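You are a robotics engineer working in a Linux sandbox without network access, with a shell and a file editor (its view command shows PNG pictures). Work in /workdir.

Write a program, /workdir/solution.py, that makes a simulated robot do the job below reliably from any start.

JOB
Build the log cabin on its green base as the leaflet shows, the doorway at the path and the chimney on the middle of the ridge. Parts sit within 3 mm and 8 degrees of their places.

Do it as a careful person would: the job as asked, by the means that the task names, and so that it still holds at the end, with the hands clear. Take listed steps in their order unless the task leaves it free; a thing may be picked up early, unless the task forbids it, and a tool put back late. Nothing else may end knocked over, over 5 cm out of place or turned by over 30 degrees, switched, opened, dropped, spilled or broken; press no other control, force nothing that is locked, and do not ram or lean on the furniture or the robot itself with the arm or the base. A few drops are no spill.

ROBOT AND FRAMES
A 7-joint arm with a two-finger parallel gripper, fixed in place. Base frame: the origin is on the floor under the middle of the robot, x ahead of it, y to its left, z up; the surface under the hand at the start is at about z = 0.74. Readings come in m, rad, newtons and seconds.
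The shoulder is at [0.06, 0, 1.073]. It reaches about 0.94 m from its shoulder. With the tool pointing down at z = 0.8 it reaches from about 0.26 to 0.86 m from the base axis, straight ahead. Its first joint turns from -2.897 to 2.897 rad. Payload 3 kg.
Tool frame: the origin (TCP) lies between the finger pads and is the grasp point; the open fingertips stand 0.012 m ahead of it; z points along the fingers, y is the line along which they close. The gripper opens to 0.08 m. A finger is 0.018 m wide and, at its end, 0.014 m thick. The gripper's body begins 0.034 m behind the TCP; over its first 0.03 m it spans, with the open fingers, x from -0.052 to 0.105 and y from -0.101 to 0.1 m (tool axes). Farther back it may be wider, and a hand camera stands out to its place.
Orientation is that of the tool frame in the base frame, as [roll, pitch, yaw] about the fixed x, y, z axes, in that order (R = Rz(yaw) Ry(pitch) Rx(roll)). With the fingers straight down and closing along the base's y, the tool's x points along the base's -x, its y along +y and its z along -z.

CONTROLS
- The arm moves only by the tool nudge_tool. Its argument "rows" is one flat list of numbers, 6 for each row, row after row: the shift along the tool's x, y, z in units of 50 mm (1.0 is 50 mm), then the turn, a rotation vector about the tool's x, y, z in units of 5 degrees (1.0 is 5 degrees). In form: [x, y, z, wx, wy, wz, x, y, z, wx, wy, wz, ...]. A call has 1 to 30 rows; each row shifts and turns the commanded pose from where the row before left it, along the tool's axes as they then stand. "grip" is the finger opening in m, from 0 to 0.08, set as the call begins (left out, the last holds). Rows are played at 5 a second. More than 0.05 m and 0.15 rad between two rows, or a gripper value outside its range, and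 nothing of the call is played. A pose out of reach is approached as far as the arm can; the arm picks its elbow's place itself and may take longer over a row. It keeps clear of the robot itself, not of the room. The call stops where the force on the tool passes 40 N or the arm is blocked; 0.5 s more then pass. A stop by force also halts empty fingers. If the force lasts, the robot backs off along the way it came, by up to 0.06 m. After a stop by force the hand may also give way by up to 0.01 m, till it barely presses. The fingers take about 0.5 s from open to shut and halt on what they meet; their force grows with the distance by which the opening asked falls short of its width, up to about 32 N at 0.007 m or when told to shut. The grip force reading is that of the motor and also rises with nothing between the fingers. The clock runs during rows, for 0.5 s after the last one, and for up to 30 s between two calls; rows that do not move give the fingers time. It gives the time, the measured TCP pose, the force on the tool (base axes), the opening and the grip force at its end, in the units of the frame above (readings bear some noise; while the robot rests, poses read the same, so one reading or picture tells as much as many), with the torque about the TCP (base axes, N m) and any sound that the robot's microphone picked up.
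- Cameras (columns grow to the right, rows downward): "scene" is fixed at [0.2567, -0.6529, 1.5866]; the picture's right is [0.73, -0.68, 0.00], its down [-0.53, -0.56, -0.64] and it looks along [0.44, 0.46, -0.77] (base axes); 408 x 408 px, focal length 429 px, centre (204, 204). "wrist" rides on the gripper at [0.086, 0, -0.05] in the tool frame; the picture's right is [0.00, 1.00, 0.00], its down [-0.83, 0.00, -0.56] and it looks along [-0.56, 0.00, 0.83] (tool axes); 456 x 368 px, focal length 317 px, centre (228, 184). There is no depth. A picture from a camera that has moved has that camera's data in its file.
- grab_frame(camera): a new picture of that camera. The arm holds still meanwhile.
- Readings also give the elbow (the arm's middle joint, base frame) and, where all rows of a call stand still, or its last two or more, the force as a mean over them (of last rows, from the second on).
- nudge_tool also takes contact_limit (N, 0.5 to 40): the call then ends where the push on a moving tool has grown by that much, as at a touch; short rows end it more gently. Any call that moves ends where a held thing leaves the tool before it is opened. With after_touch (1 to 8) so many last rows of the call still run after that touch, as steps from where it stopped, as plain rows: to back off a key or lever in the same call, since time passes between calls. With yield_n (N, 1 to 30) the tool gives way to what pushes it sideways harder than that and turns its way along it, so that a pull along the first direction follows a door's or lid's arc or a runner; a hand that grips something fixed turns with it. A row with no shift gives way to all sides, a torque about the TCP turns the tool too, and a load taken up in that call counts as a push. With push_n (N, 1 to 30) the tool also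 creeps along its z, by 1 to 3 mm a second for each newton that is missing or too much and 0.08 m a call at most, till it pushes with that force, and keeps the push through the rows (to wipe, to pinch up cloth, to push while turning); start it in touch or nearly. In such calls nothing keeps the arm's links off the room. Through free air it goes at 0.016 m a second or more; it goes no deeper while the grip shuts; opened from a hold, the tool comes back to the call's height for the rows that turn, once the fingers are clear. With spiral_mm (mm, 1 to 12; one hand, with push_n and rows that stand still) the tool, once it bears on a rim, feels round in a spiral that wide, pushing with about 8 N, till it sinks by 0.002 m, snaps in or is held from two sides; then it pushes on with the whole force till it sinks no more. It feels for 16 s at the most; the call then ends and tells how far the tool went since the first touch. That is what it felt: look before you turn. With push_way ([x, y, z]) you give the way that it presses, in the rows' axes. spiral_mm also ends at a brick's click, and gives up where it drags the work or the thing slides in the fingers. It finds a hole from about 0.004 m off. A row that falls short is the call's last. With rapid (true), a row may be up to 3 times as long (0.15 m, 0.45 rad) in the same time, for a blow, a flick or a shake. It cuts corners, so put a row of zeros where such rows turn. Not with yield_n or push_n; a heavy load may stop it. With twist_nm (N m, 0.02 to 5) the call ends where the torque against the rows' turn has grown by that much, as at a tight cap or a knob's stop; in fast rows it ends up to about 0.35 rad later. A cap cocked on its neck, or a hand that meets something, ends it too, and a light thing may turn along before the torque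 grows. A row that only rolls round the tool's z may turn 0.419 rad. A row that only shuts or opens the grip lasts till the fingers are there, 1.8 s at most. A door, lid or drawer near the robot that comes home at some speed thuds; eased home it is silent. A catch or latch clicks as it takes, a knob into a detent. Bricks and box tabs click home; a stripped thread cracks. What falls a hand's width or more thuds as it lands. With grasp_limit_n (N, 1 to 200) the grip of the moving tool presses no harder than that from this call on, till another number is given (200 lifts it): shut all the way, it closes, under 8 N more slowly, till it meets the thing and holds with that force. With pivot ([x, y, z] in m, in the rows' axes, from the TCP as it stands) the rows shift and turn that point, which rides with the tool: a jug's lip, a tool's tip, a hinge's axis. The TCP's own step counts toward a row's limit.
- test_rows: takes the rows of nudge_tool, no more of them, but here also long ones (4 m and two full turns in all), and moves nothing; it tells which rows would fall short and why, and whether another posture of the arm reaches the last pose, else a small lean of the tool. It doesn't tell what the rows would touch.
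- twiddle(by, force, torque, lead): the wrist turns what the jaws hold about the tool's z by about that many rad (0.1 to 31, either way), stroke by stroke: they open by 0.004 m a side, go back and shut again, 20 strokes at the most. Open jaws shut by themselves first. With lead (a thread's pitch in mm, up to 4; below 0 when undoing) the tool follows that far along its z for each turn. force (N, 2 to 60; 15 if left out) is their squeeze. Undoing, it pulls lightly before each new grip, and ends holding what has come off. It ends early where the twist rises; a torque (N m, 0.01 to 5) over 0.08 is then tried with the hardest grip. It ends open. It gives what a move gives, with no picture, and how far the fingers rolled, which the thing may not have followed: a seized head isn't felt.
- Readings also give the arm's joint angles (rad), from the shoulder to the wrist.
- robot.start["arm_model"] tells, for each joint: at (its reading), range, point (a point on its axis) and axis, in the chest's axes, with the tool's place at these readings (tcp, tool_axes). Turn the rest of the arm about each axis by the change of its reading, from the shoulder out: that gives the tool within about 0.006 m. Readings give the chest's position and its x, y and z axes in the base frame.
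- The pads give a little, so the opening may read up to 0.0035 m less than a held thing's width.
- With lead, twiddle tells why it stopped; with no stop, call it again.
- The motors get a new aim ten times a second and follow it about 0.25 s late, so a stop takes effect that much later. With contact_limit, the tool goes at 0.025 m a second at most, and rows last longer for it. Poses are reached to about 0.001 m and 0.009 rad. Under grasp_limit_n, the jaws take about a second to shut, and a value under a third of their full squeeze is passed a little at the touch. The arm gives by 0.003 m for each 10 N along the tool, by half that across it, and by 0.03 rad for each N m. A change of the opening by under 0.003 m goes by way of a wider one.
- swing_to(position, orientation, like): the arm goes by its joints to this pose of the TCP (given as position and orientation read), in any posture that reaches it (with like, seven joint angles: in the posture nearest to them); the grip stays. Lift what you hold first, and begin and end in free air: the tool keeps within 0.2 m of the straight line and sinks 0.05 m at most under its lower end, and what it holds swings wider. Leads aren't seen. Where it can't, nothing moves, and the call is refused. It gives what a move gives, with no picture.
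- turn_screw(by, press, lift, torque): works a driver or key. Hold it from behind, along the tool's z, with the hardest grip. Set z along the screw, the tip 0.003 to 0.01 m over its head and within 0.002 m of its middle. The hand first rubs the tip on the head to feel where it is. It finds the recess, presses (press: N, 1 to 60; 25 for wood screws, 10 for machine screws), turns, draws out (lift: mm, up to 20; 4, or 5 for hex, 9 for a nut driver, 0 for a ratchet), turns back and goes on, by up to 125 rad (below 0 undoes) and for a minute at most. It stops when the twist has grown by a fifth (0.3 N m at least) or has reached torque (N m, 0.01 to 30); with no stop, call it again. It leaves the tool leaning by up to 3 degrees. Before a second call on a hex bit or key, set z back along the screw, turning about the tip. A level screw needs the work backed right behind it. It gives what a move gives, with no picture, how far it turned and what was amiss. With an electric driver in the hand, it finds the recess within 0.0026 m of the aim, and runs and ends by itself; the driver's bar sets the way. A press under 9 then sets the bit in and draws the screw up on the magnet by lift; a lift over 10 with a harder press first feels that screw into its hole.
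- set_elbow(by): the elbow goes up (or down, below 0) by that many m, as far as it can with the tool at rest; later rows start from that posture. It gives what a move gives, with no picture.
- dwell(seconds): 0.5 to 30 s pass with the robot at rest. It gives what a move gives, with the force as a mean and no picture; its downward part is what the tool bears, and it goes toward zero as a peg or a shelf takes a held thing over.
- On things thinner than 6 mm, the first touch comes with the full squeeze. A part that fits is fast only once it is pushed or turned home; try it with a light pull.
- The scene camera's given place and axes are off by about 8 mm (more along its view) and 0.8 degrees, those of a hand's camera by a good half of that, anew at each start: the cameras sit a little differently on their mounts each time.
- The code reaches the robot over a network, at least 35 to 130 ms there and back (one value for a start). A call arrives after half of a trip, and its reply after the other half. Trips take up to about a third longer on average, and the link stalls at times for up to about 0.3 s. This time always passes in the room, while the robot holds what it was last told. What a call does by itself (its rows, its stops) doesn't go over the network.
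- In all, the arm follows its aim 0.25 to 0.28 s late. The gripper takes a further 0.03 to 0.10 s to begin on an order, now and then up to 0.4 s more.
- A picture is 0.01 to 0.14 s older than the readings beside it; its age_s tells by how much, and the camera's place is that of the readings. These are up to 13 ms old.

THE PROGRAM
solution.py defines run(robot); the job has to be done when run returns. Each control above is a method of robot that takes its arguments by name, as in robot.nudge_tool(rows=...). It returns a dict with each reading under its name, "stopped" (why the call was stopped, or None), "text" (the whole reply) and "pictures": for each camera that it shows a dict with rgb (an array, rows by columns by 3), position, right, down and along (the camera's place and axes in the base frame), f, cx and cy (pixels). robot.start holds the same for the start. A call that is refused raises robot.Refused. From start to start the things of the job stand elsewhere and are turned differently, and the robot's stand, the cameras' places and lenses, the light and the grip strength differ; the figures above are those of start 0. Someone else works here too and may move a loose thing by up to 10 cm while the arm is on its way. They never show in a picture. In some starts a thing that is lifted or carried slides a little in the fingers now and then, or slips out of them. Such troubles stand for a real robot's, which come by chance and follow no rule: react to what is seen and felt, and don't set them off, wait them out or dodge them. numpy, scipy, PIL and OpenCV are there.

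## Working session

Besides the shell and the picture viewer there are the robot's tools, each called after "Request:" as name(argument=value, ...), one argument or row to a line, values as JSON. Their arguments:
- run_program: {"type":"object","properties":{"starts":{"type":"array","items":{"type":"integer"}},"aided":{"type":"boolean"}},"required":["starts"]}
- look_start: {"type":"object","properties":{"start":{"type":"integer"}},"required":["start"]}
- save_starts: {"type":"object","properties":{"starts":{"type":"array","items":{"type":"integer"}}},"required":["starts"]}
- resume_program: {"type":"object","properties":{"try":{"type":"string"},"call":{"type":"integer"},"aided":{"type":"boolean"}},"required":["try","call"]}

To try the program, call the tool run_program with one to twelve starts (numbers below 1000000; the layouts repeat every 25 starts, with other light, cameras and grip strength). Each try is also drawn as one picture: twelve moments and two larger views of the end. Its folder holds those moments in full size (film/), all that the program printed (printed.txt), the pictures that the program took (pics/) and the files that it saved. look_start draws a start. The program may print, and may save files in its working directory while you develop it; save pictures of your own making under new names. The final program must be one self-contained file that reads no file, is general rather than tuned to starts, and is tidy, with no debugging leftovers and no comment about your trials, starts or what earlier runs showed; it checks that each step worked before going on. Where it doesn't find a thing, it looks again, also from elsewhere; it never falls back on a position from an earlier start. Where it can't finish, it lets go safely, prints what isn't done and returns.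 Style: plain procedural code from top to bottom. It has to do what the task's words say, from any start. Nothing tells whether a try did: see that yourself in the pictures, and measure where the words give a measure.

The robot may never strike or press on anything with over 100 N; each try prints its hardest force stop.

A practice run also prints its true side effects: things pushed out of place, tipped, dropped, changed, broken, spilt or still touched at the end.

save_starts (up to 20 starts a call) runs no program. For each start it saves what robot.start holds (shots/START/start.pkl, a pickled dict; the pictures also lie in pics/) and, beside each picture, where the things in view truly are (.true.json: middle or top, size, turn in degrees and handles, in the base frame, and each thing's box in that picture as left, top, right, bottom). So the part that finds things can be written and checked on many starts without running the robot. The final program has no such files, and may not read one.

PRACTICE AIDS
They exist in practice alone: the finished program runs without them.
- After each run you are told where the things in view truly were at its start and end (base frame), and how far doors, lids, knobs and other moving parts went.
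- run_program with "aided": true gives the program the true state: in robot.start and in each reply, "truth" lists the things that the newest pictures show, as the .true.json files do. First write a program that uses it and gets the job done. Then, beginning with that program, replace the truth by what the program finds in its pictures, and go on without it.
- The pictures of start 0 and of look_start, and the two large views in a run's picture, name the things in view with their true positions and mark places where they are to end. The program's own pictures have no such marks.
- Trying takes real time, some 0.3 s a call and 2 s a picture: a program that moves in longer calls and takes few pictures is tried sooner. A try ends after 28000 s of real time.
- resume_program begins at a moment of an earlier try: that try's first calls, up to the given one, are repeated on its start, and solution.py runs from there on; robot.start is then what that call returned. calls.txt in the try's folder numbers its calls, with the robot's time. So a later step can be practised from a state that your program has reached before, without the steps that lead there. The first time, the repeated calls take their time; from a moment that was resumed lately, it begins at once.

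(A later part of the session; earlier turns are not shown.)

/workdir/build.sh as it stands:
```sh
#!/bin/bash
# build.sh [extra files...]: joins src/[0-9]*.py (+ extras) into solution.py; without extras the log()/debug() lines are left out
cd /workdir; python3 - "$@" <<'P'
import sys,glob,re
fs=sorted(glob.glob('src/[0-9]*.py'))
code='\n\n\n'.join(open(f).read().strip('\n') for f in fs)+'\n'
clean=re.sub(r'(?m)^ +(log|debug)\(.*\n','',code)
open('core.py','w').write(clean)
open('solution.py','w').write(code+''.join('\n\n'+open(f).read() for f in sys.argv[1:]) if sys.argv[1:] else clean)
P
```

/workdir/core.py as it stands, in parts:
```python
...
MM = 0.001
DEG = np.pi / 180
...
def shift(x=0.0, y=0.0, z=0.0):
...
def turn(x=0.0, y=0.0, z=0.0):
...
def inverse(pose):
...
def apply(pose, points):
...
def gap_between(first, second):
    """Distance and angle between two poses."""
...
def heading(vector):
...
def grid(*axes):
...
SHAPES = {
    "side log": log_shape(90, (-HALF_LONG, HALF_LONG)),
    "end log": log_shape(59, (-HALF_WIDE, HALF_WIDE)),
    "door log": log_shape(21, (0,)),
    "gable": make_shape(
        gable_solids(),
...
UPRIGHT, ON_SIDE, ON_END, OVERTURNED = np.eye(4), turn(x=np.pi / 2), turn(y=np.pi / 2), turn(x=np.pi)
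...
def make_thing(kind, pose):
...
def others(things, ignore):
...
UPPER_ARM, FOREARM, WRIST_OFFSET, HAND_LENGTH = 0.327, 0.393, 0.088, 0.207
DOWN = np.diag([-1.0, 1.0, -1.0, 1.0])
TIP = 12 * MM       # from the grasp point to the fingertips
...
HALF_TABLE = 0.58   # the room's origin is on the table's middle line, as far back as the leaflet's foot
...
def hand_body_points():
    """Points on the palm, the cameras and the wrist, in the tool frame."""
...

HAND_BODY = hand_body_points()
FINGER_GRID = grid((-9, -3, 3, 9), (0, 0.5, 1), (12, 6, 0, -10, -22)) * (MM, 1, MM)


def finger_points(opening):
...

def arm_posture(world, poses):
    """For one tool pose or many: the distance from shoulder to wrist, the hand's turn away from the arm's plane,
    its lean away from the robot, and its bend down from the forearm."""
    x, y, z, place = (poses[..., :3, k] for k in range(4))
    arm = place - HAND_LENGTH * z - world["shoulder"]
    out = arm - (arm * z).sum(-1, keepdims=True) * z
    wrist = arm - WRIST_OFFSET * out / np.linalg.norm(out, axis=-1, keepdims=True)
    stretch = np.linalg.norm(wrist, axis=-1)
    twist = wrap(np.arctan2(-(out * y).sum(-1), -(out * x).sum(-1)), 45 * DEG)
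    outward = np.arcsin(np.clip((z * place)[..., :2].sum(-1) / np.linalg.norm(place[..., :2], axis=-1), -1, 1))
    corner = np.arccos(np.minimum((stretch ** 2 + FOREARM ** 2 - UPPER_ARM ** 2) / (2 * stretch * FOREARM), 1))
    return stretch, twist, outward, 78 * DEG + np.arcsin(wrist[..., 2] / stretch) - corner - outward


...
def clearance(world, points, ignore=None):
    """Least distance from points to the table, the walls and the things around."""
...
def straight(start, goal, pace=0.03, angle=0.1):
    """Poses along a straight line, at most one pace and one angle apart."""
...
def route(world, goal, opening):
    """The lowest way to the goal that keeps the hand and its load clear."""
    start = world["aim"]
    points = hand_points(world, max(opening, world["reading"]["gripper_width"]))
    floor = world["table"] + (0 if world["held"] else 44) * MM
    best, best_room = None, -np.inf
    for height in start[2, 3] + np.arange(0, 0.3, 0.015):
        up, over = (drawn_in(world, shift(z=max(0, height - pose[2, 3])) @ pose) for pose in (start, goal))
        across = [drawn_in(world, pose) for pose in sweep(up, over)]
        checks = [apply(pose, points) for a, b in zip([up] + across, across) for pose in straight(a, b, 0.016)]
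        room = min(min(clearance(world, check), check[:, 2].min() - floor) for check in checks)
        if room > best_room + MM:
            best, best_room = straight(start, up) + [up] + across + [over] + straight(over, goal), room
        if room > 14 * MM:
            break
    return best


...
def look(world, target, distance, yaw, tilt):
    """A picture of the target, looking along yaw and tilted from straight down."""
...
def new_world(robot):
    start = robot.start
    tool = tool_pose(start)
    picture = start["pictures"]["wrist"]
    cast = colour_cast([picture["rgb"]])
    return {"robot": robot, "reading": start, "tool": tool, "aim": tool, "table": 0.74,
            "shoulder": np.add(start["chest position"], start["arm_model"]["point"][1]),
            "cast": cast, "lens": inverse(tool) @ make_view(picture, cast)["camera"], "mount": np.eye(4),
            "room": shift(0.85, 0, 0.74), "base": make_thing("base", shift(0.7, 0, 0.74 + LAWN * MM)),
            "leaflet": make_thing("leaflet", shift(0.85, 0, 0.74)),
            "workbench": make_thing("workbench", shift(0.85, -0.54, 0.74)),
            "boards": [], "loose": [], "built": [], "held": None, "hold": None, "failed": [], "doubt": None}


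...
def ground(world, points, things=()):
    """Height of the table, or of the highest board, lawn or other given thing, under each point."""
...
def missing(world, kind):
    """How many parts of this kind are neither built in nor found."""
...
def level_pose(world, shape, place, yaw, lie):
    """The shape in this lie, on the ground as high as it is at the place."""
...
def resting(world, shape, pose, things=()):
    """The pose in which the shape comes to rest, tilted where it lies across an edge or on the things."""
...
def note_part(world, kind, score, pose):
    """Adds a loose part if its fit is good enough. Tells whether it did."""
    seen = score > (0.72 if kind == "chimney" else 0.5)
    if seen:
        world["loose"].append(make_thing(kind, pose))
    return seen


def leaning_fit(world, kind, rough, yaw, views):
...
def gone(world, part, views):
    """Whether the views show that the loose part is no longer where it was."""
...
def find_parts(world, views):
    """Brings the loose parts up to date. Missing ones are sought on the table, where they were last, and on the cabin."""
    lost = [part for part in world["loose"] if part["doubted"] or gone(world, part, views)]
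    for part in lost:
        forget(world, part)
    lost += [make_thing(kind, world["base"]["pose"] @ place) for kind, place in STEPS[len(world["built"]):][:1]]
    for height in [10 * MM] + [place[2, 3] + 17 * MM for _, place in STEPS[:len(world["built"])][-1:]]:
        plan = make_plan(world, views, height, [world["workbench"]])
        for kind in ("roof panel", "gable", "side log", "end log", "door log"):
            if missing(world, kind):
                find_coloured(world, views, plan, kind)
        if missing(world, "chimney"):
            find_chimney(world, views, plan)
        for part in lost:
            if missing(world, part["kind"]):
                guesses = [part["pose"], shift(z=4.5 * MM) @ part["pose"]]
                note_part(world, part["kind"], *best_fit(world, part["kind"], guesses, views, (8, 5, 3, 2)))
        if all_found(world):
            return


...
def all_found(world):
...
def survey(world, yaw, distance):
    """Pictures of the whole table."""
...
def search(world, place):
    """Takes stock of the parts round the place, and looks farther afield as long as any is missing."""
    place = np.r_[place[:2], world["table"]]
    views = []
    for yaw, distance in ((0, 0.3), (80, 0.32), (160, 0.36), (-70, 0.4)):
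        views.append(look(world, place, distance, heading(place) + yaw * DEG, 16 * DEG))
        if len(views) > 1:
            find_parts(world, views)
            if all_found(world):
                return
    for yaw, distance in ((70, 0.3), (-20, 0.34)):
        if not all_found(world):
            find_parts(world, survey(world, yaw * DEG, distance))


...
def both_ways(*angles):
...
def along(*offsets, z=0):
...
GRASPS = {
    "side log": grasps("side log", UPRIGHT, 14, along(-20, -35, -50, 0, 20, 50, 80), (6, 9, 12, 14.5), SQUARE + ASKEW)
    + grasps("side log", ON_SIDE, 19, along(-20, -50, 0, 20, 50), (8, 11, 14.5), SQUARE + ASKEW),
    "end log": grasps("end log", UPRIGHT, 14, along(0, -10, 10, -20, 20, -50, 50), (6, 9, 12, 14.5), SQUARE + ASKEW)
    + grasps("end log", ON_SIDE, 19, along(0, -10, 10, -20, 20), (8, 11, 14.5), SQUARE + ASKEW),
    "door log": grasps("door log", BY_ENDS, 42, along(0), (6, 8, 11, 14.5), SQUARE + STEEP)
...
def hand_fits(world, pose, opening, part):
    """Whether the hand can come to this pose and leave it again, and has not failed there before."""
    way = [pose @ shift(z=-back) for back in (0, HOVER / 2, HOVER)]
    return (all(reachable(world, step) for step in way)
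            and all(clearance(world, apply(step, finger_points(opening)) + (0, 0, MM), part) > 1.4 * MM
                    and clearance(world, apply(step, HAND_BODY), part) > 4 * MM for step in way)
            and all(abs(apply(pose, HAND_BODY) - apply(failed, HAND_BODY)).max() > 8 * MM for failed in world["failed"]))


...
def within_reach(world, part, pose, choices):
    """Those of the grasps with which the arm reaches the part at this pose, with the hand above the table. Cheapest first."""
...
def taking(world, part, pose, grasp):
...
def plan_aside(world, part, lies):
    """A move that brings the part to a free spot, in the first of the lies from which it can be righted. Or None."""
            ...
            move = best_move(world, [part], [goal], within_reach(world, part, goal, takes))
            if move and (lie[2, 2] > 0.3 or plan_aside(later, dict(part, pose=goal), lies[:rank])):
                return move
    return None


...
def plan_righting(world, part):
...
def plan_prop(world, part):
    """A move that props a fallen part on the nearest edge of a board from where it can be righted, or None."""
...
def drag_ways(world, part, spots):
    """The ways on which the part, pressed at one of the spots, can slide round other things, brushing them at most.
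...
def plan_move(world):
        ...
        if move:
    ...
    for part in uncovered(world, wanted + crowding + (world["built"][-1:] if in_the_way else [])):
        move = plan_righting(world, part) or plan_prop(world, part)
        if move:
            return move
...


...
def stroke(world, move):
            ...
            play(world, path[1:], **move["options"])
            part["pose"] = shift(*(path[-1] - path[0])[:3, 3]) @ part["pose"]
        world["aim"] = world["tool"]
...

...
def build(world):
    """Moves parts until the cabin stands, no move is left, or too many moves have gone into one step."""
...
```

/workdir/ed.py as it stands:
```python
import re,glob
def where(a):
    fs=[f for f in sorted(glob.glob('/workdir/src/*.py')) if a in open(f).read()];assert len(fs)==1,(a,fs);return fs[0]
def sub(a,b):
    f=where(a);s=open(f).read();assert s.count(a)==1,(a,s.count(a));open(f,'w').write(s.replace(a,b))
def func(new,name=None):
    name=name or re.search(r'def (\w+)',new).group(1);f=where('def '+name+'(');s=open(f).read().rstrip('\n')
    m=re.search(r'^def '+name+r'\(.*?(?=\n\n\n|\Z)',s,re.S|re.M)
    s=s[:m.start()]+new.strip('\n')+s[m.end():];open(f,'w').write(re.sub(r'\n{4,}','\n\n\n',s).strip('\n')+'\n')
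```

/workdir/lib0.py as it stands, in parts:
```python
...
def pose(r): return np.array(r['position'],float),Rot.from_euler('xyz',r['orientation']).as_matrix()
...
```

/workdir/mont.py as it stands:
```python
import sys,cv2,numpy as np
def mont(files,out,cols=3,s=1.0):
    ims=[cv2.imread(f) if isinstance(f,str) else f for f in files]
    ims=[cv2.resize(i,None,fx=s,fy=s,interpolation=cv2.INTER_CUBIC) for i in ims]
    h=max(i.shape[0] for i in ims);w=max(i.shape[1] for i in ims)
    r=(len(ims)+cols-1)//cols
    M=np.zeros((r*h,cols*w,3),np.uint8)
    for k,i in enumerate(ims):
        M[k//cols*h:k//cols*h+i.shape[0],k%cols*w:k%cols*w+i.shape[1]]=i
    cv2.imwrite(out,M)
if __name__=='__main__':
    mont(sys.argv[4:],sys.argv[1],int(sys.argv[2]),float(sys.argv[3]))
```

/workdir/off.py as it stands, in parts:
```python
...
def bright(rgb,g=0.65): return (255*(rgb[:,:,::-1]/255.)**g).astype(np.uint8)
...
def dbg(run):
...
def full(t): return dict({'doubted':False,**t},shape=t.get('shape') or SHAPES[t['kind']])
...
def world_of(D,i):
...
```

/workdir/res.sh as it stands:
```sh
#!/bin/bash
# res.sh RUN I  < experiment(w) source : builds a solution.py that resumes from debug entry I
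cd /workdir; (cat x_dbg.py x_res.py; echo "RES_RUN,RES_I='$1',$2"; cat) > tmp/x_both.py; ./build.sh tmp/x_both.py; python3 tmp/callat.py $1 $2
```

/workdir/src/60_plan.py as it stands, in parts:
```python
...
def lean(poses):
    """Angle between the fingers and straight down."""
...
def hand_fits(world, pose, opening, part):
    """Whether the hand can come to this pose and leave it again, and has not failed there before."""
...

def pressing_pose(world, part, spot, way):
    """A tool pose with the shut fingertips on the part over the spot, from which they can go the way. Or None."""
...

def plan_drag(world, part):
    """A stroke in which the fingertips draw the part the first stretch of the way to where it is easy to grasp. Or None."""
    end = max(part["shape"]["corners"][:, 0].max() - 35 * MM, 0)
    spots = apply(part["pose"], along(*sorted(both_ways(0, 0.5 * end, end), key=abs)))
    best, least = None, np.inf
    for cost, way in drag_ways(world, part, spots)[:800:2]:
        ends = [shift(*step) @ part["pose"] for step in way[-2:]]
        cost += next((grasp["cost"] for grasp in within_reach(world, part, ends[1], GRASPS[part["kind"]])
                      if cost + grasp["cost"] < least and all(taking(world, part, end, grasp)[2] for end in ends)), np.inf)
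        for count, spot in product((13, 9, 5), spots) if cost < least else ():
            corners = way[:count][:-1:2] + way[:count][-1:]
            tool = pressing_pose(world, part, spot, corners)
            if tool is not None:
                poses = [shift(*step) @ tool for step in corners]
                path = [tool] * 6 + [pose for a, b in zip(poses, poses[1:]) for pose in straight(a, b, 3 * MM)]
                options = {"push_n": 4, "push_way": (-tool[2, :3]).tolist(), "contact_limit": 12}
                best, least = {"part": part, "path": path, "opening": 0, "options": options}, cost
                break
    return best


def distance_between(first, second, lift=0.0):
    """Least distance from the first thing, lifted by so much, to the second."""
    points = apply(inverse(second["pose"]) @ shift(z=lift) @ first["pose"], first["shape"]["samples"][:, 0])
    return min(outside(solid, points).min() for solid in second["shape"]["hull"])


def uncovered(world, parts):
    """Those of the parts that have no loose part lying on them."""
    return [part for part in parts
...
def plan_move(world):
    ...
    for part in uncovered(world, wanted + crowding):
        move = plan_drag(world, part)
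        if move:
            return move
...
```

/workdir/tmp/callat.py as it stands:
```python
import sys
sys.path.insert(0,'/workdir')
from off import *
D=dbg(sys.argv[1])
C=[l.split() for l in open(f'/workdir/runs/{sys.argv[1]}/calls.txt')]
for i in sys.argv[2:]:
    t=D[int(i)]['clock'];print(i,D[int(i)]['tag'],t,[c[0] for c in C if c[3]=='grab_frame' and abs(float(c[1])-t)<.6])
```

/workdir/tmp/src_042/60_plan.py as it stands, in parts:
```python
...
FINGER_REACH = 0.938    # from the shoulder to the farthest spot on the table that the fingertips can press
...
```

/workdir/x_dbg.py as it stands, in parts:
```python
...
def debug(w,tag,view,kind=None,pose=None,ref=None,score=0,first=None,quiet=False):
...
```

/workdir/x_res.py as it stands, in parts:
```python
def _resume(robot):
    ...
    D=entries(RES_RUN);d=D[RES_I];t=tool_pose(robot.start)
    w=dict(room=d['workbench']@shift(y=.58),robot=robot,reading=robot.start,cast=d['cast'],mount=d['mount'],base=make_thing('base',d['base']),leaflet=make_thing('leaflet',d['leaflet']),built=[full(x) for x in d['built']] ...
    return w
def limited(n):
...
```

```bash
cd /workdir && python3 - <<'E'
from ed import *
sub('''def arm_posture(world, poses):''','''def wrist_place(world, poses):
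    """For one tool pose or many: the wrist as seen from the shoulder, and the direction from it to the hand's axis."""
    z = poses[..., :3, 2]
    arm = poses[..., :3, 3] - HAND_LENGTH * z - world["shoulder"]
    out = arm - (arm * z).sum(-1, keepdims=True) * z
    out /= np.linalg.norm(out, axis=-1, keepdims=True)
    return arm - WRIST_OFFSET * out, out


def knuckle_points(world, pose):
    """Points on the end of the forearm, which stands out to the left of the wrist."""
    wrist, out = wrist_place(world, pose)
    return world["shoulder"] + wrist + KNUCKLE @ [out, np.cross(out, pose[:3, 2]), pose[:3, 2]]


def arm_posture(world, poses):''')
sub('''    arm = place - HAND_LENGTH * z - world["shoulder"]
    out = arm - (arm * z).sum(-1, keepdims=True) * z
    wrist = arm - WRIST_OFFSET * out / np.linalg.norm(out, axis=-1, keepdims=True)
''','''    wrist, out = wrist_place(world, poses)
''')
sub('''HAND_BODY = hand_body_points()
''','''HAND_BODY = hand_body_points()
KNUCKLE = np.array([(56 * np.cos(a), y, 56 * np.sin(a)) for a in np.arange(2, 7) * np.pi / 6 for y in range(-45, 136, 20)]) * MM
''')
sub('''        checks = [apply(pose, points) for a, b in zip([up] + across, across) for pose in straight(a, b, 0.016)]
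''','''        checks = [np.vstack([apply(pose, points), knuckle_points(world, pose)])
                  for a, b in zip([up] + across, across) for pose in straight(a, b, 0.016)]
''')
sub('''                    and clearance(world, apply(step, HAND_BODY), part) > 4 * MM for step in way)
''','''                    and clearance(world, apply(step, HAND_BODY), part) > 4 * MM for step in way)
            and all(clearance(world, knuckle_points(world, step)) > 10 * MM for step in way)
''')
sub('if move and (lie[2, 2] > 0.3 or plan_aside(','if move and (rank == 0 or lie[2, 2] > 0.3 or plan_aside(')
sub('''        move = plan_righting(world, part) or plan_prop(world, part)
''','''        move = (plan_righting(world, part) or plan_prop(world, part)
                or part["kind"] == "gable" and plan_aside(world, part, [ON_SIDE]))
''')
func('''def look_around(world, place, distance):
    """Takes stock of the parts round the place, from more sides as long as any is missing."""
    place = np.r_[place[:2], world["table"]]
    views = []
    for yaw, farther in ((0, 1), (80, 1.07), (160, 1.2), (-70, 1.33)):
        views.append(look(world, place, distance * farther, heading(place) + yaw * DEG, 16 * DEG))
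        debug(world, "search", views[-1])
        if len(views) > 1:
            find_parts(world, views)
            if all_found(world):
                return


def search_table(world, yaw, distance):
    """If parts are missing, looks over the whole table, and closely at what came nearest to being one."""
    if not all_found(world):
        find_parts(world, survey(world, yaw * DEG, distance))
    if not all_found(world) and world["hunch"][0] > 0.42:
        look_around(world, world["hunch"][1], 0.2)


def search(world, place):
    """Takes stock of the parts round the place, and looks farther afield as long as any is missing."""
    look_around(world, place, 0.3)
    search_table(world, 70, 0.3)
    search_table(world, -20, 0.34)
''','search')
sub('''    if not all_found(world):
        find_parts(world, survey(world, 70 * DEG, 0.3))
''','''    search_table(world, 70, 0.3)
''')
sub('''        world["loose"].append(make_thing(kind, pose))
    return seen''','''        world["loose"].append(make_thing(kind, pose))
    elif score > world["hunch"][0]:
        world["hunch"] = score, pose[:3, 3]
    return seen''')
sub('''    lost = [part for part in world["loose"] if part["doubted"] or gone(world, part, views)]
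''','''    world["hunch"] = 0, None
    lost = [part for part in world["loose"] if part["doubted"] or gone(world, part, views)]
''')
E
./build.sh x_dbg.py; sed -i "s/failed=\[\],doubt=None)/failed=[],doubt=None,hunch=(0,None))/" off.py; cat tmp/t10.py; cat x_res.py
```

```text
import sys;sys.path.insert(0,'/workdir')
from off import *
for a in sys.argv[1:]:
    r,i=a.split(':');i=int(i)
    D=dbg(r);w=world_of(D,i);d=D[i]
    part=min(w['loose'],key=lambda t:gap_between(t['pose'],d['part']['pose'])[0])
    print(a,part['kind'],(part['pose'][:2,3]/MM).round(),round(heading(part['pose'][:3,0])/DEG))
    for k in range(5):
        t=time.time();m=plan_drag(w,part)
        if not m: print('   none');break
        P=m['path'];print('   at',round(apply(inverse(part['pose']),P[0][:3,3])[0]/MM),[((p-P[0])[:2,3]/MM).round().tolist() for p in (P[len(P)//2+3],P[-1])],round(lean(P[0])/DEG),round(time.time()-t),'s')
        part['pose']=shift(*(P[-1]-P[0])[:3,3]*.9)@part['pose']
        if any(taking(w,part,part['pose'],g)[2] for g in within_reach(w,part,part['pose'],GRASPS[part['kind']])): print('   graspable');break


def _resume(robot):
    def entries(run):
        D=[]
        with open(f'/workdir/runs/{run}/dbg.pkl','rb') as f:
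            while True:
                try: D.append(pickle.load(f))
                except EOFError: return D
    full=lambda t: dict({'doubted':False,**t},shape=SHAPES[t['kind']])
    D=entries(RES_RUN);d=D[RES_I];t=tool_pose(robot.start)
    w=dict(room=d['workbench']@shift(y=.58),robot=robot,reading=robot.start,cast=d['cast'],mount=d['mount'],base=make_thing('base',d['base']),leaflet=make_thing('leaflet',d['leaflet']),built=[full(x) for x in d['built']],loose=[full(x) for x in d['loose']],boards=D[0]['boards'],shoulder=d['shoulder'],lens=d['lens'],table=d['table'],tool=t,aim=t,workbench=make_thing('workbench',d['workbench']),held=None,hold=None,failed=[],doubt=None)
    return w
def limited(n):
    global plan_move
    inner=plan_move;count=[0]
    def plan_move(w):
        count[0]+=1
        if count[0]>n: raise StopIteration
        return inner(w)
def _run(robot):
    w=_resume(robot)
    try: experiment(w)
    except StopIteration: pass
```

```bash
cd /workdir && python3 - <<'E'
from ed import *
sub('"failed": [], "doubt": None}','"failed": [],\n            "doubt": None, "hunch": (0, None)}')
E
sed -i "s/failed=\[\],doubt=None)/failed=[],doubt=None,hunch=(0,None))/" x_res.py; ./res.sh 042_start131 76 <<'E'
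def experiment(w): limited(7);build(w)
E
```

```text
76 check 668.4 ['389']
```

Request:
resume_program(
  try="042_start131",
  call=389,
)

```text
start 131: the program ran to its end; ended at 807 s after 59 calls; force stops 0; side effects: none; picture: runs/044_start131/film.png
truly, at the start (base frame, m): cabin base middle [0.678, -0.039, 0.757], turned -90.0 degrees; side wall log middle [0.436, 0.245, 0.75], turned -102.0 degrees; side wall log middle [0.574, 0.284, 0.759], turned -92.0 degrees; side wall log middle [0.624, 0.294, 0.759], turned 92.0 degrees; side wall log middle [0.665, 0.284, 0.759], turned -79.0 degrees; side wall log middle [0.715, 0.313, 0.759], turned -95.0 degrees; side wall log middle [0.769, 0.267, 0.759], turned -88.0 degrees; door log middle [0.492, 0.144, 0.75], turned -89.0 degrees; end wall log middle [0.518, -0.234, 0.757], turned -11.0 degrees; door log middle [0.63, 0.119, 0.759], turned -88.0 degrees; end wall log middle [0.603, -0.229, 0.759], turned -90.0 degrees; door log middle [0.708, 0.132, 0.759], turned -162.0 degrees; end wall log middle [0.648, -0.229, 0.759], turned -90.0 degrees; door log middle [0.768, 0.146, 0.759], turned 19.0 degrees; end wall log middle [0.693, -0.229, 0.759], turned -90.0 degrees; cabin gable middle [0.738, -0.229, 0.77], turned -90.0 degrees
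truly, at the end (base frame, m): cabin base middle [0.678, -0.039, 0.757], turned -90.0 degrees; side wall log middle [0.694, 0.001, 0.803], turned 180.0 degrees; side wall log middle [0.693, -0.08, 0.783], turned 180.0 degrees; side wall log middle [0.693, 0.001, 0.822], turned 0.0 degrees; side wall log middle [0.693, -0.079, 0.822], turned 180.0 degrees; side wall log middle [0.693, 0.0, 0.783], turned 180.0 degrees; side wall log middle [0.694, -0.079, 0.803], turned 180.0 degrees; door log middle [0.622, 0.001, 0.774], turned -90.0 degrees; end wall log middle [0.765, -0.04, 0.793], turned 90.0 degrees; door log middle [0.622, -0.08, 0.774], turned -90.0 degrees; end wall log middle [0.623, -0.039, 0.812], turned -90.0 degrees; door log middle [0.623, -0.079, 0.793], turned -90.0 degrees; end wall log middle [0.764, -0.04, 0.774], turned -90.0 degrees; door log middle [0.623, 0.001, 0.793], turned -90.0 degrees; end wall log middle [0.765, -0.039, 0.812], turned -90.0 degrees; cabin gable middle [0.764, -0.039, 0.844], turned -90.0 degrees
```

```bash
cd /workdir; grep -v "^~" runs/044_start131/log.txt | cut -c1-200; cat > tmp/t37.py <<'E'
import sys;sys.path.insert(0,'/workdir')
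from off import *
r,i=sys.argv[1].split(':');i=int(i)
D=dbg(r);w=world_of(D,i);w['boards']=dbg('042_start131')[0]['boards']
part=[t for t in w['loose'] if t['kind']=='gable'][0]
im=np.full((700,700,3),255,np.uint8)
def px(p): return np.c_[(0.1-p[:,1])/MM,(1.0-p[:,0])/MM].round().astype(np.int32)
for t in w['boards']+[w['leaflet'],w['base']]+w['built']+w['loose']:
    for s in t['shape']['hull']: cv2.polylines(im,[cv2.convexHull(px(apply(t['pose'],s['corners'])))],True,(0,0,255) if t is part else (0,0,0))
end=max(part['shape']['corners'][:,0].max()-35*MM,0);spots=apply(part['pose'],along(*sorted(both_ways(0,.5*end,end),key=abs)))
W=drag_ways(w,part,spots)
for k,(c,way) in enumerate(W[:800:2]):
    e=shift(*way[-1])@part['pose'];ok=any(taking(w,part,e,g)[2] for g in within_reach(w,part,e,GRASPS['gable']))
    cv2.circle(im,tuple(px(e[None,:3,3])[0].tolist()),3,(0,160,0) if ok else (200,0,0),-1)
cv2.imwrite('tmp/a.png',np.hstack([im,cv2.resize(bright(D[i]['view']['rgb']),(867,700))]))
E
python3 tmp/t37.py 042_start131:76
```

```text
15 gable t 668.5 from [804.6 -228.2 756.8] [0.05 -0.96 0.27] stroke [30. -120. 0.] [0.55 -0.17 -0.82]
   0 close [-0. -0.9 1.7 0.5 -0.4 -0.5] 0.83
   stroke [4.3 0.8 -10.9] [-0.6, 1.3, 4.3] 
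   1 search
   2 search
   seen gable [835.6 -322. 748.5] 0.87
15 roof panel t 714.8 from [694.3 -359.3 761.7] [0. -0. 1.] grasp [-28. 0. 12.] [0. 0. -1.] 33 [0. 0. 1.] False
   3 close [-0.6 0.1 -0.2 -0. 0. -0.] 0.93
   4 close [0.1 -0.1 0.1 -0.1 -0.1 -0.] 0.89
   aside 0.0124
   5 hold [0. -0.1 -0.3 -0. -0.1 -0.] 0.9
   6 hold [-0.4 0.2 -2.4 -0. 2.6 -0.1] 0.94
   seat [-0.74 0.3 -0.52 0.08 -0.05 0.26] [0.6, 0.0, 0.0] 0.0124 es on the row's line, as far along as the tool got
   7 search
   8 search
   seen roof panel [392. -437.4 753.3] 0.85
   seen roof panel [684.8 -512.7 757.5] 0.84
   seen roof panel [392.6 -437.2 753.3] 0.81
   seen gable [836.1 -322.3 748.3] 0.9
   seen chimney [538.4 -329.1 771.3] 0.8
   9 search
   10 search
```

View /workdir/tmp/a.png

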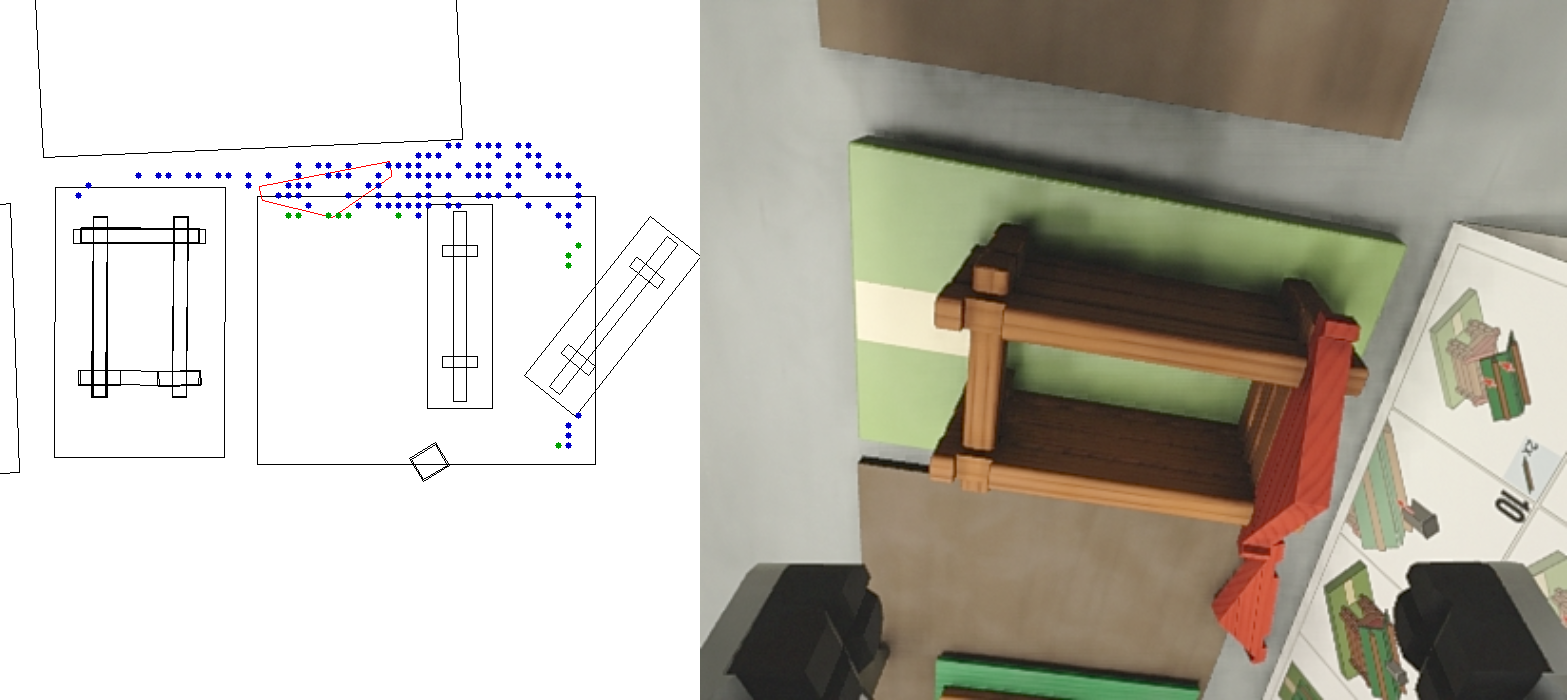

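```bash
cd /workdir && python3 - <<'E'
from ed import *
func('''def overlaps(world, part, motions):
    """After each motion, the share of the part that is in the way of something. It rides up on a board that it lies on."""
    points = apply(part["pose"], part["shape"]["samples"][::3, 0])
    boards = [board for board in world["boards"]
              if part["kind"] == "roof panel" or distance_between(part, board, -5 * MM) > -3 * MM]
    points = np.vstack([apply(motion, points) for motion in motions])
    things = others([world["leaflet"]] + world["loose"] + world["built"], part)
    blocked = ground(dict(world, boards=boards), points, things) - points[:, 2] > 5 * MM
    x, y, _ = apply(inverse(world["room"]), points).T
    off_table = (abs(y) > HALF_TABLE - 5 * MM) | (x < -0.53)
    return np.maximum(blocked.reshape(len(motions), -1).mean(1), off_table.reshape(len(motions), -1).any(1))


def drag_ways(world, part, spots):
    """The ways on which the part, pressed at one of the spots, can slide round other things, brushing them at most.

    Gives the cost and the motions of each way, the cheapest first.
    """
    axis = np.arange(-25, 26) * 10 * MM
    shifts = grid(axis, axis, (0,))
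    motions = [shift(*step) for step in shifts]
    overlap = overlaps(world, part, motions)
    overlap[np.linalg.norm(spots + shifts[:, None] - world["shoulder"], axis=2).min(1) > FINGER_REACH] = 1
    room = distance_transform_edt(overlap.reshape(len(axis), -1) == 0).ravel()
    links = KDTree(shifts).sparse_distance_matrix(KDTree(shifts), 15 * MM).tocsr()
    tolls = 12 + 20 / (room + 0.4) + 2000 * overlap
    costs, before = dijkstra(links.multiply(tolls), indices=len(shifts) // 2, return_predecessors=True)
    ways = {}
    for cell in np.argsort(costs):
        ways[cell] = ways.get(before[cell], []) + [motions[cell]]
    return [(costs[cell], way) for cell, way in ways.items() if overlap[cell] < 0.1 and len(way) > 2]
''','drag_ways')
func('''def grasp_cost(world, part, motions, most):
    """The cost of the cheapest grasp that takes the part after each of the motions; infinite if it is over the most."""
    poses = [motion @ part["pose"] for motion in motions]
    choices = [grasp for grasp in within_reach(world, part, poses[-1], GRASPS[part["kind"]]) if grasp["cost"] < most]
    poses = [resting(world, part["shape"], pose) for pose in poses if choices]
    return next((grasp["cost"] for grasp in choices if all(taking(world, part, pose, grasp)[2] for pose in poses)), np.inf)


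def pressing_stroke(world, part, spot, yaws, opening, way):
    """A stroke in which the fingertips press on the part about the spot and take it along the way. Or None."""
    for pitch, yaw in product((0, 20, 35, 45, -20, -35, -45), yaws):
        tool = turn(z=yaw) @ turn(y=-pitch * DEG) @ DOWN
        tool = shift(*spot - apply(tool, (9 * MM * np.sign(pitch), 0, TIP))) @ tool
        tips = apply(tool, finger_points(opening))
        tool = shift(z=(ground(world, tips, [part]) - tips[:, 2]).max()) @ tool
        poses = [motion @ tool for motion in way]
        if all(hand_fits(world, pose, opening, part) for pose in poses):
            path = [tool] * 6 + [pose for a, b in zip(poses, poses[1:]) for pose in straight(a, b, 3 * MM, 3 * DEG)]
            return {"part": part, "path": path, "opening": opening,
                    "options": {"push_n": 4, "push_way": (-tool[2, :3]).tolist(), "contact_limit": 12}}
    return None
''','pressing_pose')
func('''def plan_drag(world, part):
    """A stroke in which the fingertips draw the part the first stretch of the way to where it is easy to grasp. Or None."""
    end = max(part["shape"]["corners"][:, 0].max() - 35 * MM, 0)
    spots = apply(part["pose"], along(*sorted(both_ways(0, 0.5 * end, end), key=abs)))
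    yaws = np.array([0, 15, -15, 30, -30, 60, -60, 90, -90, 120, 150, 180]) * DEG
    best, least = None, np.inf
    for cost, way in drag_ways(world, part, spots)[:800:2]:
        cost += grasp_cost(world, part, way[-2:], least - cost)
        for count, spot in product((13, 9, 5), spots) if cost < least else ():
            move = pressing_stroke(world, part, spot, heading(spot) + yaws, 0, way[:count][:-1:2] + way[:count][-1:])
            if move:
                best, least = move, cost
                break
    return best


def plan_swivel(world, part):
    """A stroke in which the spread fingertips turn a long part on the table until it can be grasped. Or None."""
    middle = apply(part["pose"], (0, 0, -9 * MM if part["kind"] == "gable" else 0))
    yaws = heading(part["pose"][:3, 0]) + np.array([90, -90]) * DEG
    hubs = apply(part["pose"], along(0, -0.03, 0.03, -0.06, 0.06)) if part["shape"]["radius"] > 0.05 else []
    for angle, hub in product(sorted(both_ways(30, 45, 60, 75), key=abs), hubs):
        way = [shift(*hub) @ turn(z=share * angle * DEG) @ shift(*-hub) for share in np.linspace(0, 1, 7)]
        if overlaps(world, part, way).max() < 0.03 and grasp_cost(world, part, way[-2:], np.inf) < np.inf:
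            move = pressing_stroke(world, part, middle, yaws, 70 * MM, way)
            if move:
                return move
    return None
''','plan_drag')
sub('        move = plan_drag(world, part)\n','        move = plan_drag(world, part) or plan_swivel(world, part)\n')
sub('''part["pose"] = shift(*(path[-1] - path[0])[:3, 3]) @ part["pose"]''','''part["pose"] = path[-1] @ inverse(path[0]) @ part["pose"]''')
# move distance_between before its first use
import re
s=open('src/60_plan.py').read()
m=re.search(r'def distance_between.*?\n\n\n',s,re.S);s=s.replace(m.group(0),'');s=s.replace('def overlaps(',m.group(0)+'def overlaps(');open('src/60_plan.py','w').write(s)
E
./build.sh x_dbg.py; cat > tmp/t10.py <<'E'
import sys;sys.path.insert(0,'/workdir')
from off import *
for a in sys.argv[1:]:
    r,i,*kind=a.split(':');i=int(i)
    D=dbg(r);w=world_of(D,i);d=D[i]
    part=[t for t in w['loose'] if t['kind']==kind[0]][0] if kind else min(w['loose'],key=lambda t:gap_between(t['pose'],d['part']['pose'])[0])
    print(a,part['kind'],(part['pose'][:2,3]/MM).round(),round(heading(part['pose'][:3,0])/DEG))
    for k in range(5):
        t=time.time();m=plan_drag(w,part) or plan_swivel(w,part)
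        if not m: print('   none',round(time.time()-t),'s');break
        P=m['path'];M=P[-1]@inverse(P[0]);print('   at',round(apply(inverse(part['pose']),P[0][:3,3])[0]/MM),[((p-P[0])[:2,3]/MM).round().tolist() for p in (P[len(P)//2+3],P[-1])],'turn',round(heading(M[:3,0])/DEG),'lean',round(lean(P[0])/DEG),round(time.time()-t),'s')
        part['pose']=resting(w,part['shape'],P[-2]@inverse(P[0])@part['pose'])
        if any(taking(w,part,part['pose'],g)[2] for g in within_reach(w,part,part['pose'],GRASPS[part['kind']])): print('   graspable');break
E
grep -h -A1 "grasp\|stroke \[" runs/042_start{111,141,143,130}/log.txt | grep -v "^~" | grep -c stroke; for s in 111 141 143 130 136; do grep -v "^~" runs/042_start$s/log.txt | grep -A1 "^[0-9].* stroke" | grep close | awk -v s=$s '{printf "042_start%s:%s ",s,$1}'; done > tmp/list.txt; cat tmp/list.txt; echo
(python3 tmp/t10.py 042_start131:76:gable 044_start131:10:gable 044_start131:3:gable 042_start131:90:gable > tmp/o1.txt & python3 tmp/t10.py $(cat tmp/list.txt) > tmp/o2.txt; wait; cat tmp/o1.txt tmp/o2.txt)
```

```text
16
042_start111:65 042_start111:101 042_start111:104 042_start141:54 042_start141:57 042_start141:111 042_start143:86 042_start130:108 042_start136:90 
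042_start131:76:gable gable [ 805. -228.] 101
   at 1 [[-31.0, 0.0], [-60.0, -0.0]] turn 0 lean 0 3 s
   graspable
044_start131:10:gable gable [ 836. -322.] 95
   none 6 s
044_start131:3:gable gable [ 836. -322.] 95
   none 3 s
042_start131:90:gable gable [ 828. -323.] 100
   none 3 s
042_start111:65 side log [820. 322.] 92
   at 2 [[6.0, -13.0], [10.0, -20.0]] turn 0 lean 20 13 s
   graspable
042_start111:101 roof panel [ 593. -490.] 175
   at 0 [[-63.0, -10.0], [-120.0, -0.0]] turn 0 lean 0 28 s
   at 0 [[-20.0, 23.0], [-20.0, 50.0]] turn 0 lean 0 10 s
   graspable
042_start111:104 roof panel [ 494. -492.] 173
   at 0 [[-30.0, 20.0], [-40.0, 50.0]] turn 0 lean 0 12 s
   graspable
042_start141:54 side log [837. 405.] 117
   at -55 [[-40.0, 60.0], [-90.0, 100.0]] turn 0 lean 45 4 s
   at 0 [[-31.0, -0.0], [-60.0, 0.0]] turn 0 lean 35 3 s
   graspable
042_start141:57 side log [754. 504.] 118
   at 0 [[-49.0, 0.0], [-90.0, 0.0]] turn 0 lean 35 3 s
   graspable
042_start141:111 roof panel [ 579. -516.] 163
   at -2 [[-44.0, 30.0], [-90.0, 60.0]] turn 0 lean 20 7 s
   graspable
042_start143:86 roof panel [912.  97.] -154
   at 1 [[0.0, 11.0], [0.0, 20.0]] turn 0 lean 35 3 s
   graspable
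042_start130:108 chimney [ 486. -514.] -66
   at 0 [[-42.0, 25.0], [-50.0, 70.0]] turn 0 lean 0 4 s
   graspable
042_start136:90 roof panel [ 594. -490.] 175
   at 0 [[-66.0, -10.0], [-120.0, 10.0]] turn 0 lean 0 33 s
   at 0 [[-22.0, 22.0], [-40.0, 40.0]] turn 0 lean 0 6 s
   graspable
```

```bash
cd /workdir && cat > tmp/t38.py <<'E'
import sys;sys.path.insert(0,'/workdir')
from off import *
D=dbg('044_start131');w=world_of(D,10);part=[t for t in w['loose'] if t['kind']=='gable'][0]
middle=apply(part['pose'],(0,0,-.009));yaws=heading(part["pose"][:3, 0]) + np.array([90, -90]) * DEG
print(apply(part['pose'],(0,0,.0213)),[apply(b['pose'],b['shape']['corners']).max(0) for b in w['boards']])
for angle in sorted(both_ways(15,30,45,60,75)):
    o=[]
    for hub in apply(part['pose'],along(-.06,-.03,0,.03,.06)):
        way = [shift(*hub) @ turn(z=share * angle * DEG) @ shift(*-hub) for share in np.linspace(0, 1, 7)]
        o.append('%.2f %4.1f %d'%(overlaps(w,part,way).max(),grasp_cost(w,part,way[-1:],np.inf),bool(pressing_stroke(w,part,middle,yaws,.07,way))))
    print(angle,' | '.join(o))
E
python3 tmp/t38.py
```

```text
[ 0.81 -0.32  0.75] [array([0.8 , 0.37, 0.75]), array([ 0.8 , -0.16,  0.75])]
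-75 0.53  inf 0 | 0.47  inf 0 | 0.49  inf 0 | 0.36  1.3 0 | 0.29  0.0 0
-60 0.54  inf 0 | 0.46  inf 0 | 0.45  inf 0 | 0.35  2.9 0 | 0.29  0.0 0
-45 0.50  inf 0 | 0.45  inf 0 | 0.36  inf 0 | 0.29  inf 1 | 0.26  0.7 0
-30 0.48  inf 0 | 0.41  inf 0 | 0.29  inf 0 | 0.13  inf 1 | 0.20  inf 1
-15 0.40  inf 0 | 0.27  inf 0 | 0.08  inf 1 | 0.01  inf 1 | 0.03  inf 1
15 0.03  inf 1 | 0.00  inf 1 | 0.08  inf 0 | 0.15  inf 0 | 0.24  inf 0
30 0.21  2.9 1 | 0.16  inf 1 | 0.18  inf 0 | 0.34  inf 0 | 0.51  inf 0
45 0.24  0.7 0 | 0.29  2.0 0 | 0.43  inf 0 | 0.45  inf 0 | 0.57  inf 0
60 0.25  0.7 0 | 0.37  1.3 0 | 0.50  2.8 0 | 0.47  inf 0 | 0.63  inf 0
75 0.26  inf 0 | 0.37  2.9 0 | 0.51  3.6 0 | 0.51  inf 0 | 0.65  inf 0
```

```bash
cd /workdir && cat > tmp/t39.py <<'E'
import sys;sys.path.insert(0,'/workdir')
from off import *
from collections import Counter
rng=np.random.default_rng(int(sys.argv[1]));C=Counter();t0=time.time()
W=[]
for r in ('042_start131','042_start136','042_start141','042_start144','042_start145','042_start146','042_start127','042_start143'):
    D=dbg(r);i=[k for k,d in enumerate(D) if len(d['built'])==14 and d['tag']=='check'][-1];W.append((r,world_of(D,i)))
while time.time()-t0<420:
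    r,w=W[rng.integers(len(W))];g=[t for t in w['loose'] if t['kind']=='gable'];old=max(g,key=lambda t:np.linalg.norm(t['pose'][:2,3]))
    w=dict(w,loose=[t for t in w['loose'] if t['kind']!='gable']);sh=SHAPES['gable']
    p=old['pose'][:3,3]+np.r_[rng.normal(0,.045,2),0]
    P=resting(w,sh,level_pose(w,sh,p,heading(old['pose'][:3,0])+rng.normal(0,20)*DEG+np.pi*rng.integers(2),ON_SIDE))
    if clearance(dict(w,boards=[]),apply(shift(z=.004)@P,sh['samples'][::5,0]))<.001: continue
    part=make_thing('gable',P);w['loose']=w['loose']+[part]
    k='direct' if grasp_cost(w,part,[np.eye(4)],np.inf)<np.inf else 'drag' if plan_drag(w,part) else 'swivel' if plan_swivel(w,part) else 'none'
    C[k]+=1
    if k in('none','swivel'): print(k,r[-3:],(apply(inverse(w['room']),P[:3,3])[:2]/MM).round(),round(np.linalg.norm(P[:2,3]),3),round((heading(P[:3,0])-heading(P[:3,3]))/DEG)%180,round(P[2,2],2),end='; ')
print(C)
E
(python3 tmp/t39.py 0 & python3 tmp/t39.py 1; wait)
```

```text
none 143 [-261. -402.] 0.833 41 0.0; none 136 [ -26. -149.] 0.83 103 0.0; none 146 [  46. -256.] 0.913 84 0.0; none 144 [ -11. -245.] 0.954 133 0.0; none 146 [ -12. -178.] 0.839 103 0.21; none 144 [ -26. -187.] 0.921 107 0.0; none 146 [  46. -273.] 0.918 118 0.0; none 143 [-144. -437.] 0.949 42 0.0; none 136 [ -16. -270.] 0.867 137 0.0; swivel 144 [ -20. -201.] 0.931 95 -0.13; Counter({'direct': 161, 'drag': 72, 'none': 9, 'swivel': 1})
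none 141 [ -15. -130.] 0.845 97 -0.29; none 146 [  33. -270.] 0.905 103 0.0; none 136 [  -6. -253.] 0.872 119 0.0; none 143 [-192. -423.] 0.901 37 0.0; none 141 [   3. -250.] 0.887 129 0.0; none 146 [  -1. -228.] 0.861 111 0.0; none 143 [-147. -413.] 0.933 36 0.0; none 131 [ -38. -102.] 0.846 92 0.0; none 144 [ -25. -221.] 0.933 85 -0.17; Counter({'direct': 314, 'drag': 99, 'none': 9})
```

```bash
cd /workdir && python3 - <<'E'
from ed import *
func('','plan_swivel')
sub('plan_drag(world, part) or plan_swivel(world, part)','plan_drag(world, part)')
func('''def pressing_stroke(world, part, spot, way):
    """A stroke in which the shut fingertips press on the part over the spot and take it along the way. Or None."""
    for pitch, yaw in product((0, 20, 35, 45, -20, -35, -45), (0, 15, -15, 30, -30, 60, -60, 90, -90, 120, 150, 180)):
        tool = turn(z=heading(spot) + yaw * DEG) @ turn(y=-pitch * DEG) @ DOWN
        tool = shift(*spot - apply(tool, (9 * MM * np.sign(pitch), 0, TIP))) @ tool
        tips = apply(tool, finger_points(0))
        tool = shift(z=(ground(world, tips, [part]) - tips[:, 2]).max()) @ tool
        poses = [motion @ tool for motion in way]
        if all(hand_fits(world, pose, 0, part) for pose in poses):
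            path = [tool] * 6 + [pose for a, b in zip(poses, poses[1:]) for pose in straight(a, b, 3 * MM)]
            return {"part": part, "path": path, "opening": 0,
                    "options": {"push_n": 4, "push_way": (-tool[2, :3]).tolist(), "contact_limit": 12}}
    return None
''')
sub('''    yaws = np.array([0, 15, -15, 30, -30, 60, -60, 90, -90, 120, 150, 180]) * DEG
''','')
sub('pressing_stroke(world, part, spot, heading(spot) + yaws, 0, way','pressing_stroke(world, part, spot, way')
E
./res.sh 042_start131 76 <<'E'
def experiment(w): limited(5);build(w)
E
```

```text
76 check 668.4 ['389']
```

Request:
resume_program(
  try="042_start131",
  call=389,
)

```text
start 131: the program ran to its end; ended at 860 s after 97 calls; force stops 0; side effects: none; picture: runs/045_start131/film.png
truly, at the start (base frame, m): cabin base middle [0.678, -0.039, 0.757], turned -90.0 degrees; side wall log middle [0.436, 0.245, 0.75], turned -102.0 degrees; side wall log middle [0.574, 0.284, 0.759], turned -92.0 degrees; side wall log middle [0.624, 0.294, 0.759], turned 92.0 degrees; side wall log middle [0.665, 0.284, 0.759], turned -79.0 degrees; side wall log middle [0.715, 0.313, 0.759], turned -95.0 degrees; side wall log middle [0.769, 0.267, 0.759], turned -88.0 degrees; door log middle [0.492, 0.144, 0.75], turned -89.0 degrees; end wall log middle [0.518, -0.234, 0.757], turned -11.0 degrees; door log middle [0.63, 0.119, 0.759], turned -88.0 degrees; end wall log middle [0.603, -0.229, 0.759], turned -90.0 degrees; door log middle [0.708, 0.132, 0.759], turned -162.0 degrees; end wall log middle [0.648, -0.229, 0.759], turned -90.0 degrees; door log middle [0.768, 0.146, 0.759], turned 19.0 degrees; end wall log middle [0.693, -0.229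, 0.759], turned -90.0 degrees; cabin gable middle [0.738, -0.229, 0.77], turned -90.0 degrees
truly, at the end (base frame, m): cabin base middle [0.678, -0.039, 0.757], turned -90.0 degrees; side wall log middle [0.693, 0.001, 0.803], turned 180.0 degrees; side wall log middle [0.693, -0.08, 0.783], turned 180.0 degrees; side wall log middle [0.693, 0.001, 0.822], turned 0.0 degrees; side wall log middle [0.693, -0.079, 0.822], turned 180.0 degrees; side wall log middle [0.693, 0.0, 0.783], turned 180.0 degrees; side wall log middle [0.693, -0.079, 0.803], turned 180.0 degrees; door log middle [0.622, 0.001, 0.774], turned -90.0 degrees; end wall log middle [0.765, -0.04, 0.793], turned 90.0 degrees; door log middle [0.622, -0.08, 0.774], turned -90.0 degrees; end wall log middle [0.622, -0.039, 0.812], turned -90.0 degrees; door log middle [0.622, -0.079, 0.793], turned -90.0 degrees; end wall log middle [0.764, -0.04, 0.774], turned -90.0 degrees; door log middle [0.623, 0.001, 0.793], turned -90.0 degrees; end wall log middle [0.764, -0.039, 0.812], turned -90.0 degrees; cabin gable middle [0.764, -0.039, 0.844], turned -90.0 degrees
```

```bash
cd /workdir; ./lg.sh 045_start131 all | cut -c1-330
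```

```text
15g t668 (804,-228) up0.1,-1.0*: c0=87 stroke [2.7 -1.3 -4.3] [1.8, 0.8, 5.0] ?1 ?2 seen gable [750.1 -227.7 757.4] 0.82
15g t695 (750,-227) up-0.0,-1.0*: c3=85 DROPPED 711.8 [746.3 -223.1 795.8] 0.0002 ?4 ?5 seen gable [752.7 -225.8 757.8] 0.84 k6=82(2/1) k7=80
15g t732 (752,-225) up-0.0,-1.0*: c8=84 aside h9=74 h10=81 S0.5 unwound [-0.6 -0.4 0.5 2.3 0.2 1.2 -0.2] ?11 ?12 seen gable [523. 171. 758.5] 0.89
15g t797 (523,171) up-0.0,0.9*: c13=95 stroke [-0.01 0.3 0.3] [0.1, 0.6, -0.2] ?14 ?15 seen gable [497.5 170.1 762.] 0.87
15g t822 (497,170): c16=95 c17=95 h18=92 S0.5 k19=83
```

```bash
cd /workdir && ./build.sh x_dbg.py && python3 -m pyflakes core.py 2>&1 | head; timeout 400 python3 fake.py 13 2>&1 | tail -3 | cut -c1-200; ./build.sh x_dbg.py
```

```text
python3.13: No module named pyflakes
    d=pickle.load(open(f'/workdir/tmp/lay{lay}.pkl','rb'));s.rng=np.random.default_rng(seed)
                  ~~~~^^^^^^^^^^^^^^^^^^^^^^^^^^^^^^^^^^^
FileNotFoundError: [Errno 2] No such file or directory: '/workdir/tmp/lay13.pkl'
```

```bash
cd /workdir && ls tmp/lay*.pkl; timeout 500 python3 fake.py $(ls tmp/lay*.pkl | head -1 | tr -dc 0-9) 2>&1 | tail -3 | cut -c1-200; ./build.sh x_dbg.py
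```

```text
tmp/lay15.pkl
tmp/lay16.pkl
tmp/lay19.pkl
tmp/lay2.pkl
tmp/lay21.pkl
tmp/lay24.pkl
tmp/lay4.pkl
tmp/lay5.pkl
tmp/lay7.pkl
tmp/lay8.pkl
The cabin is built.
FAKE: 683 s 312 calls 0.9 1.1 0.5 1.0 0.4 0.6 0.7 0.4 0.7 0.5 1.0 0.5 0.4 0.9 0.8 0.9 0.6 0.5 0.9
real 80 MB 480
```

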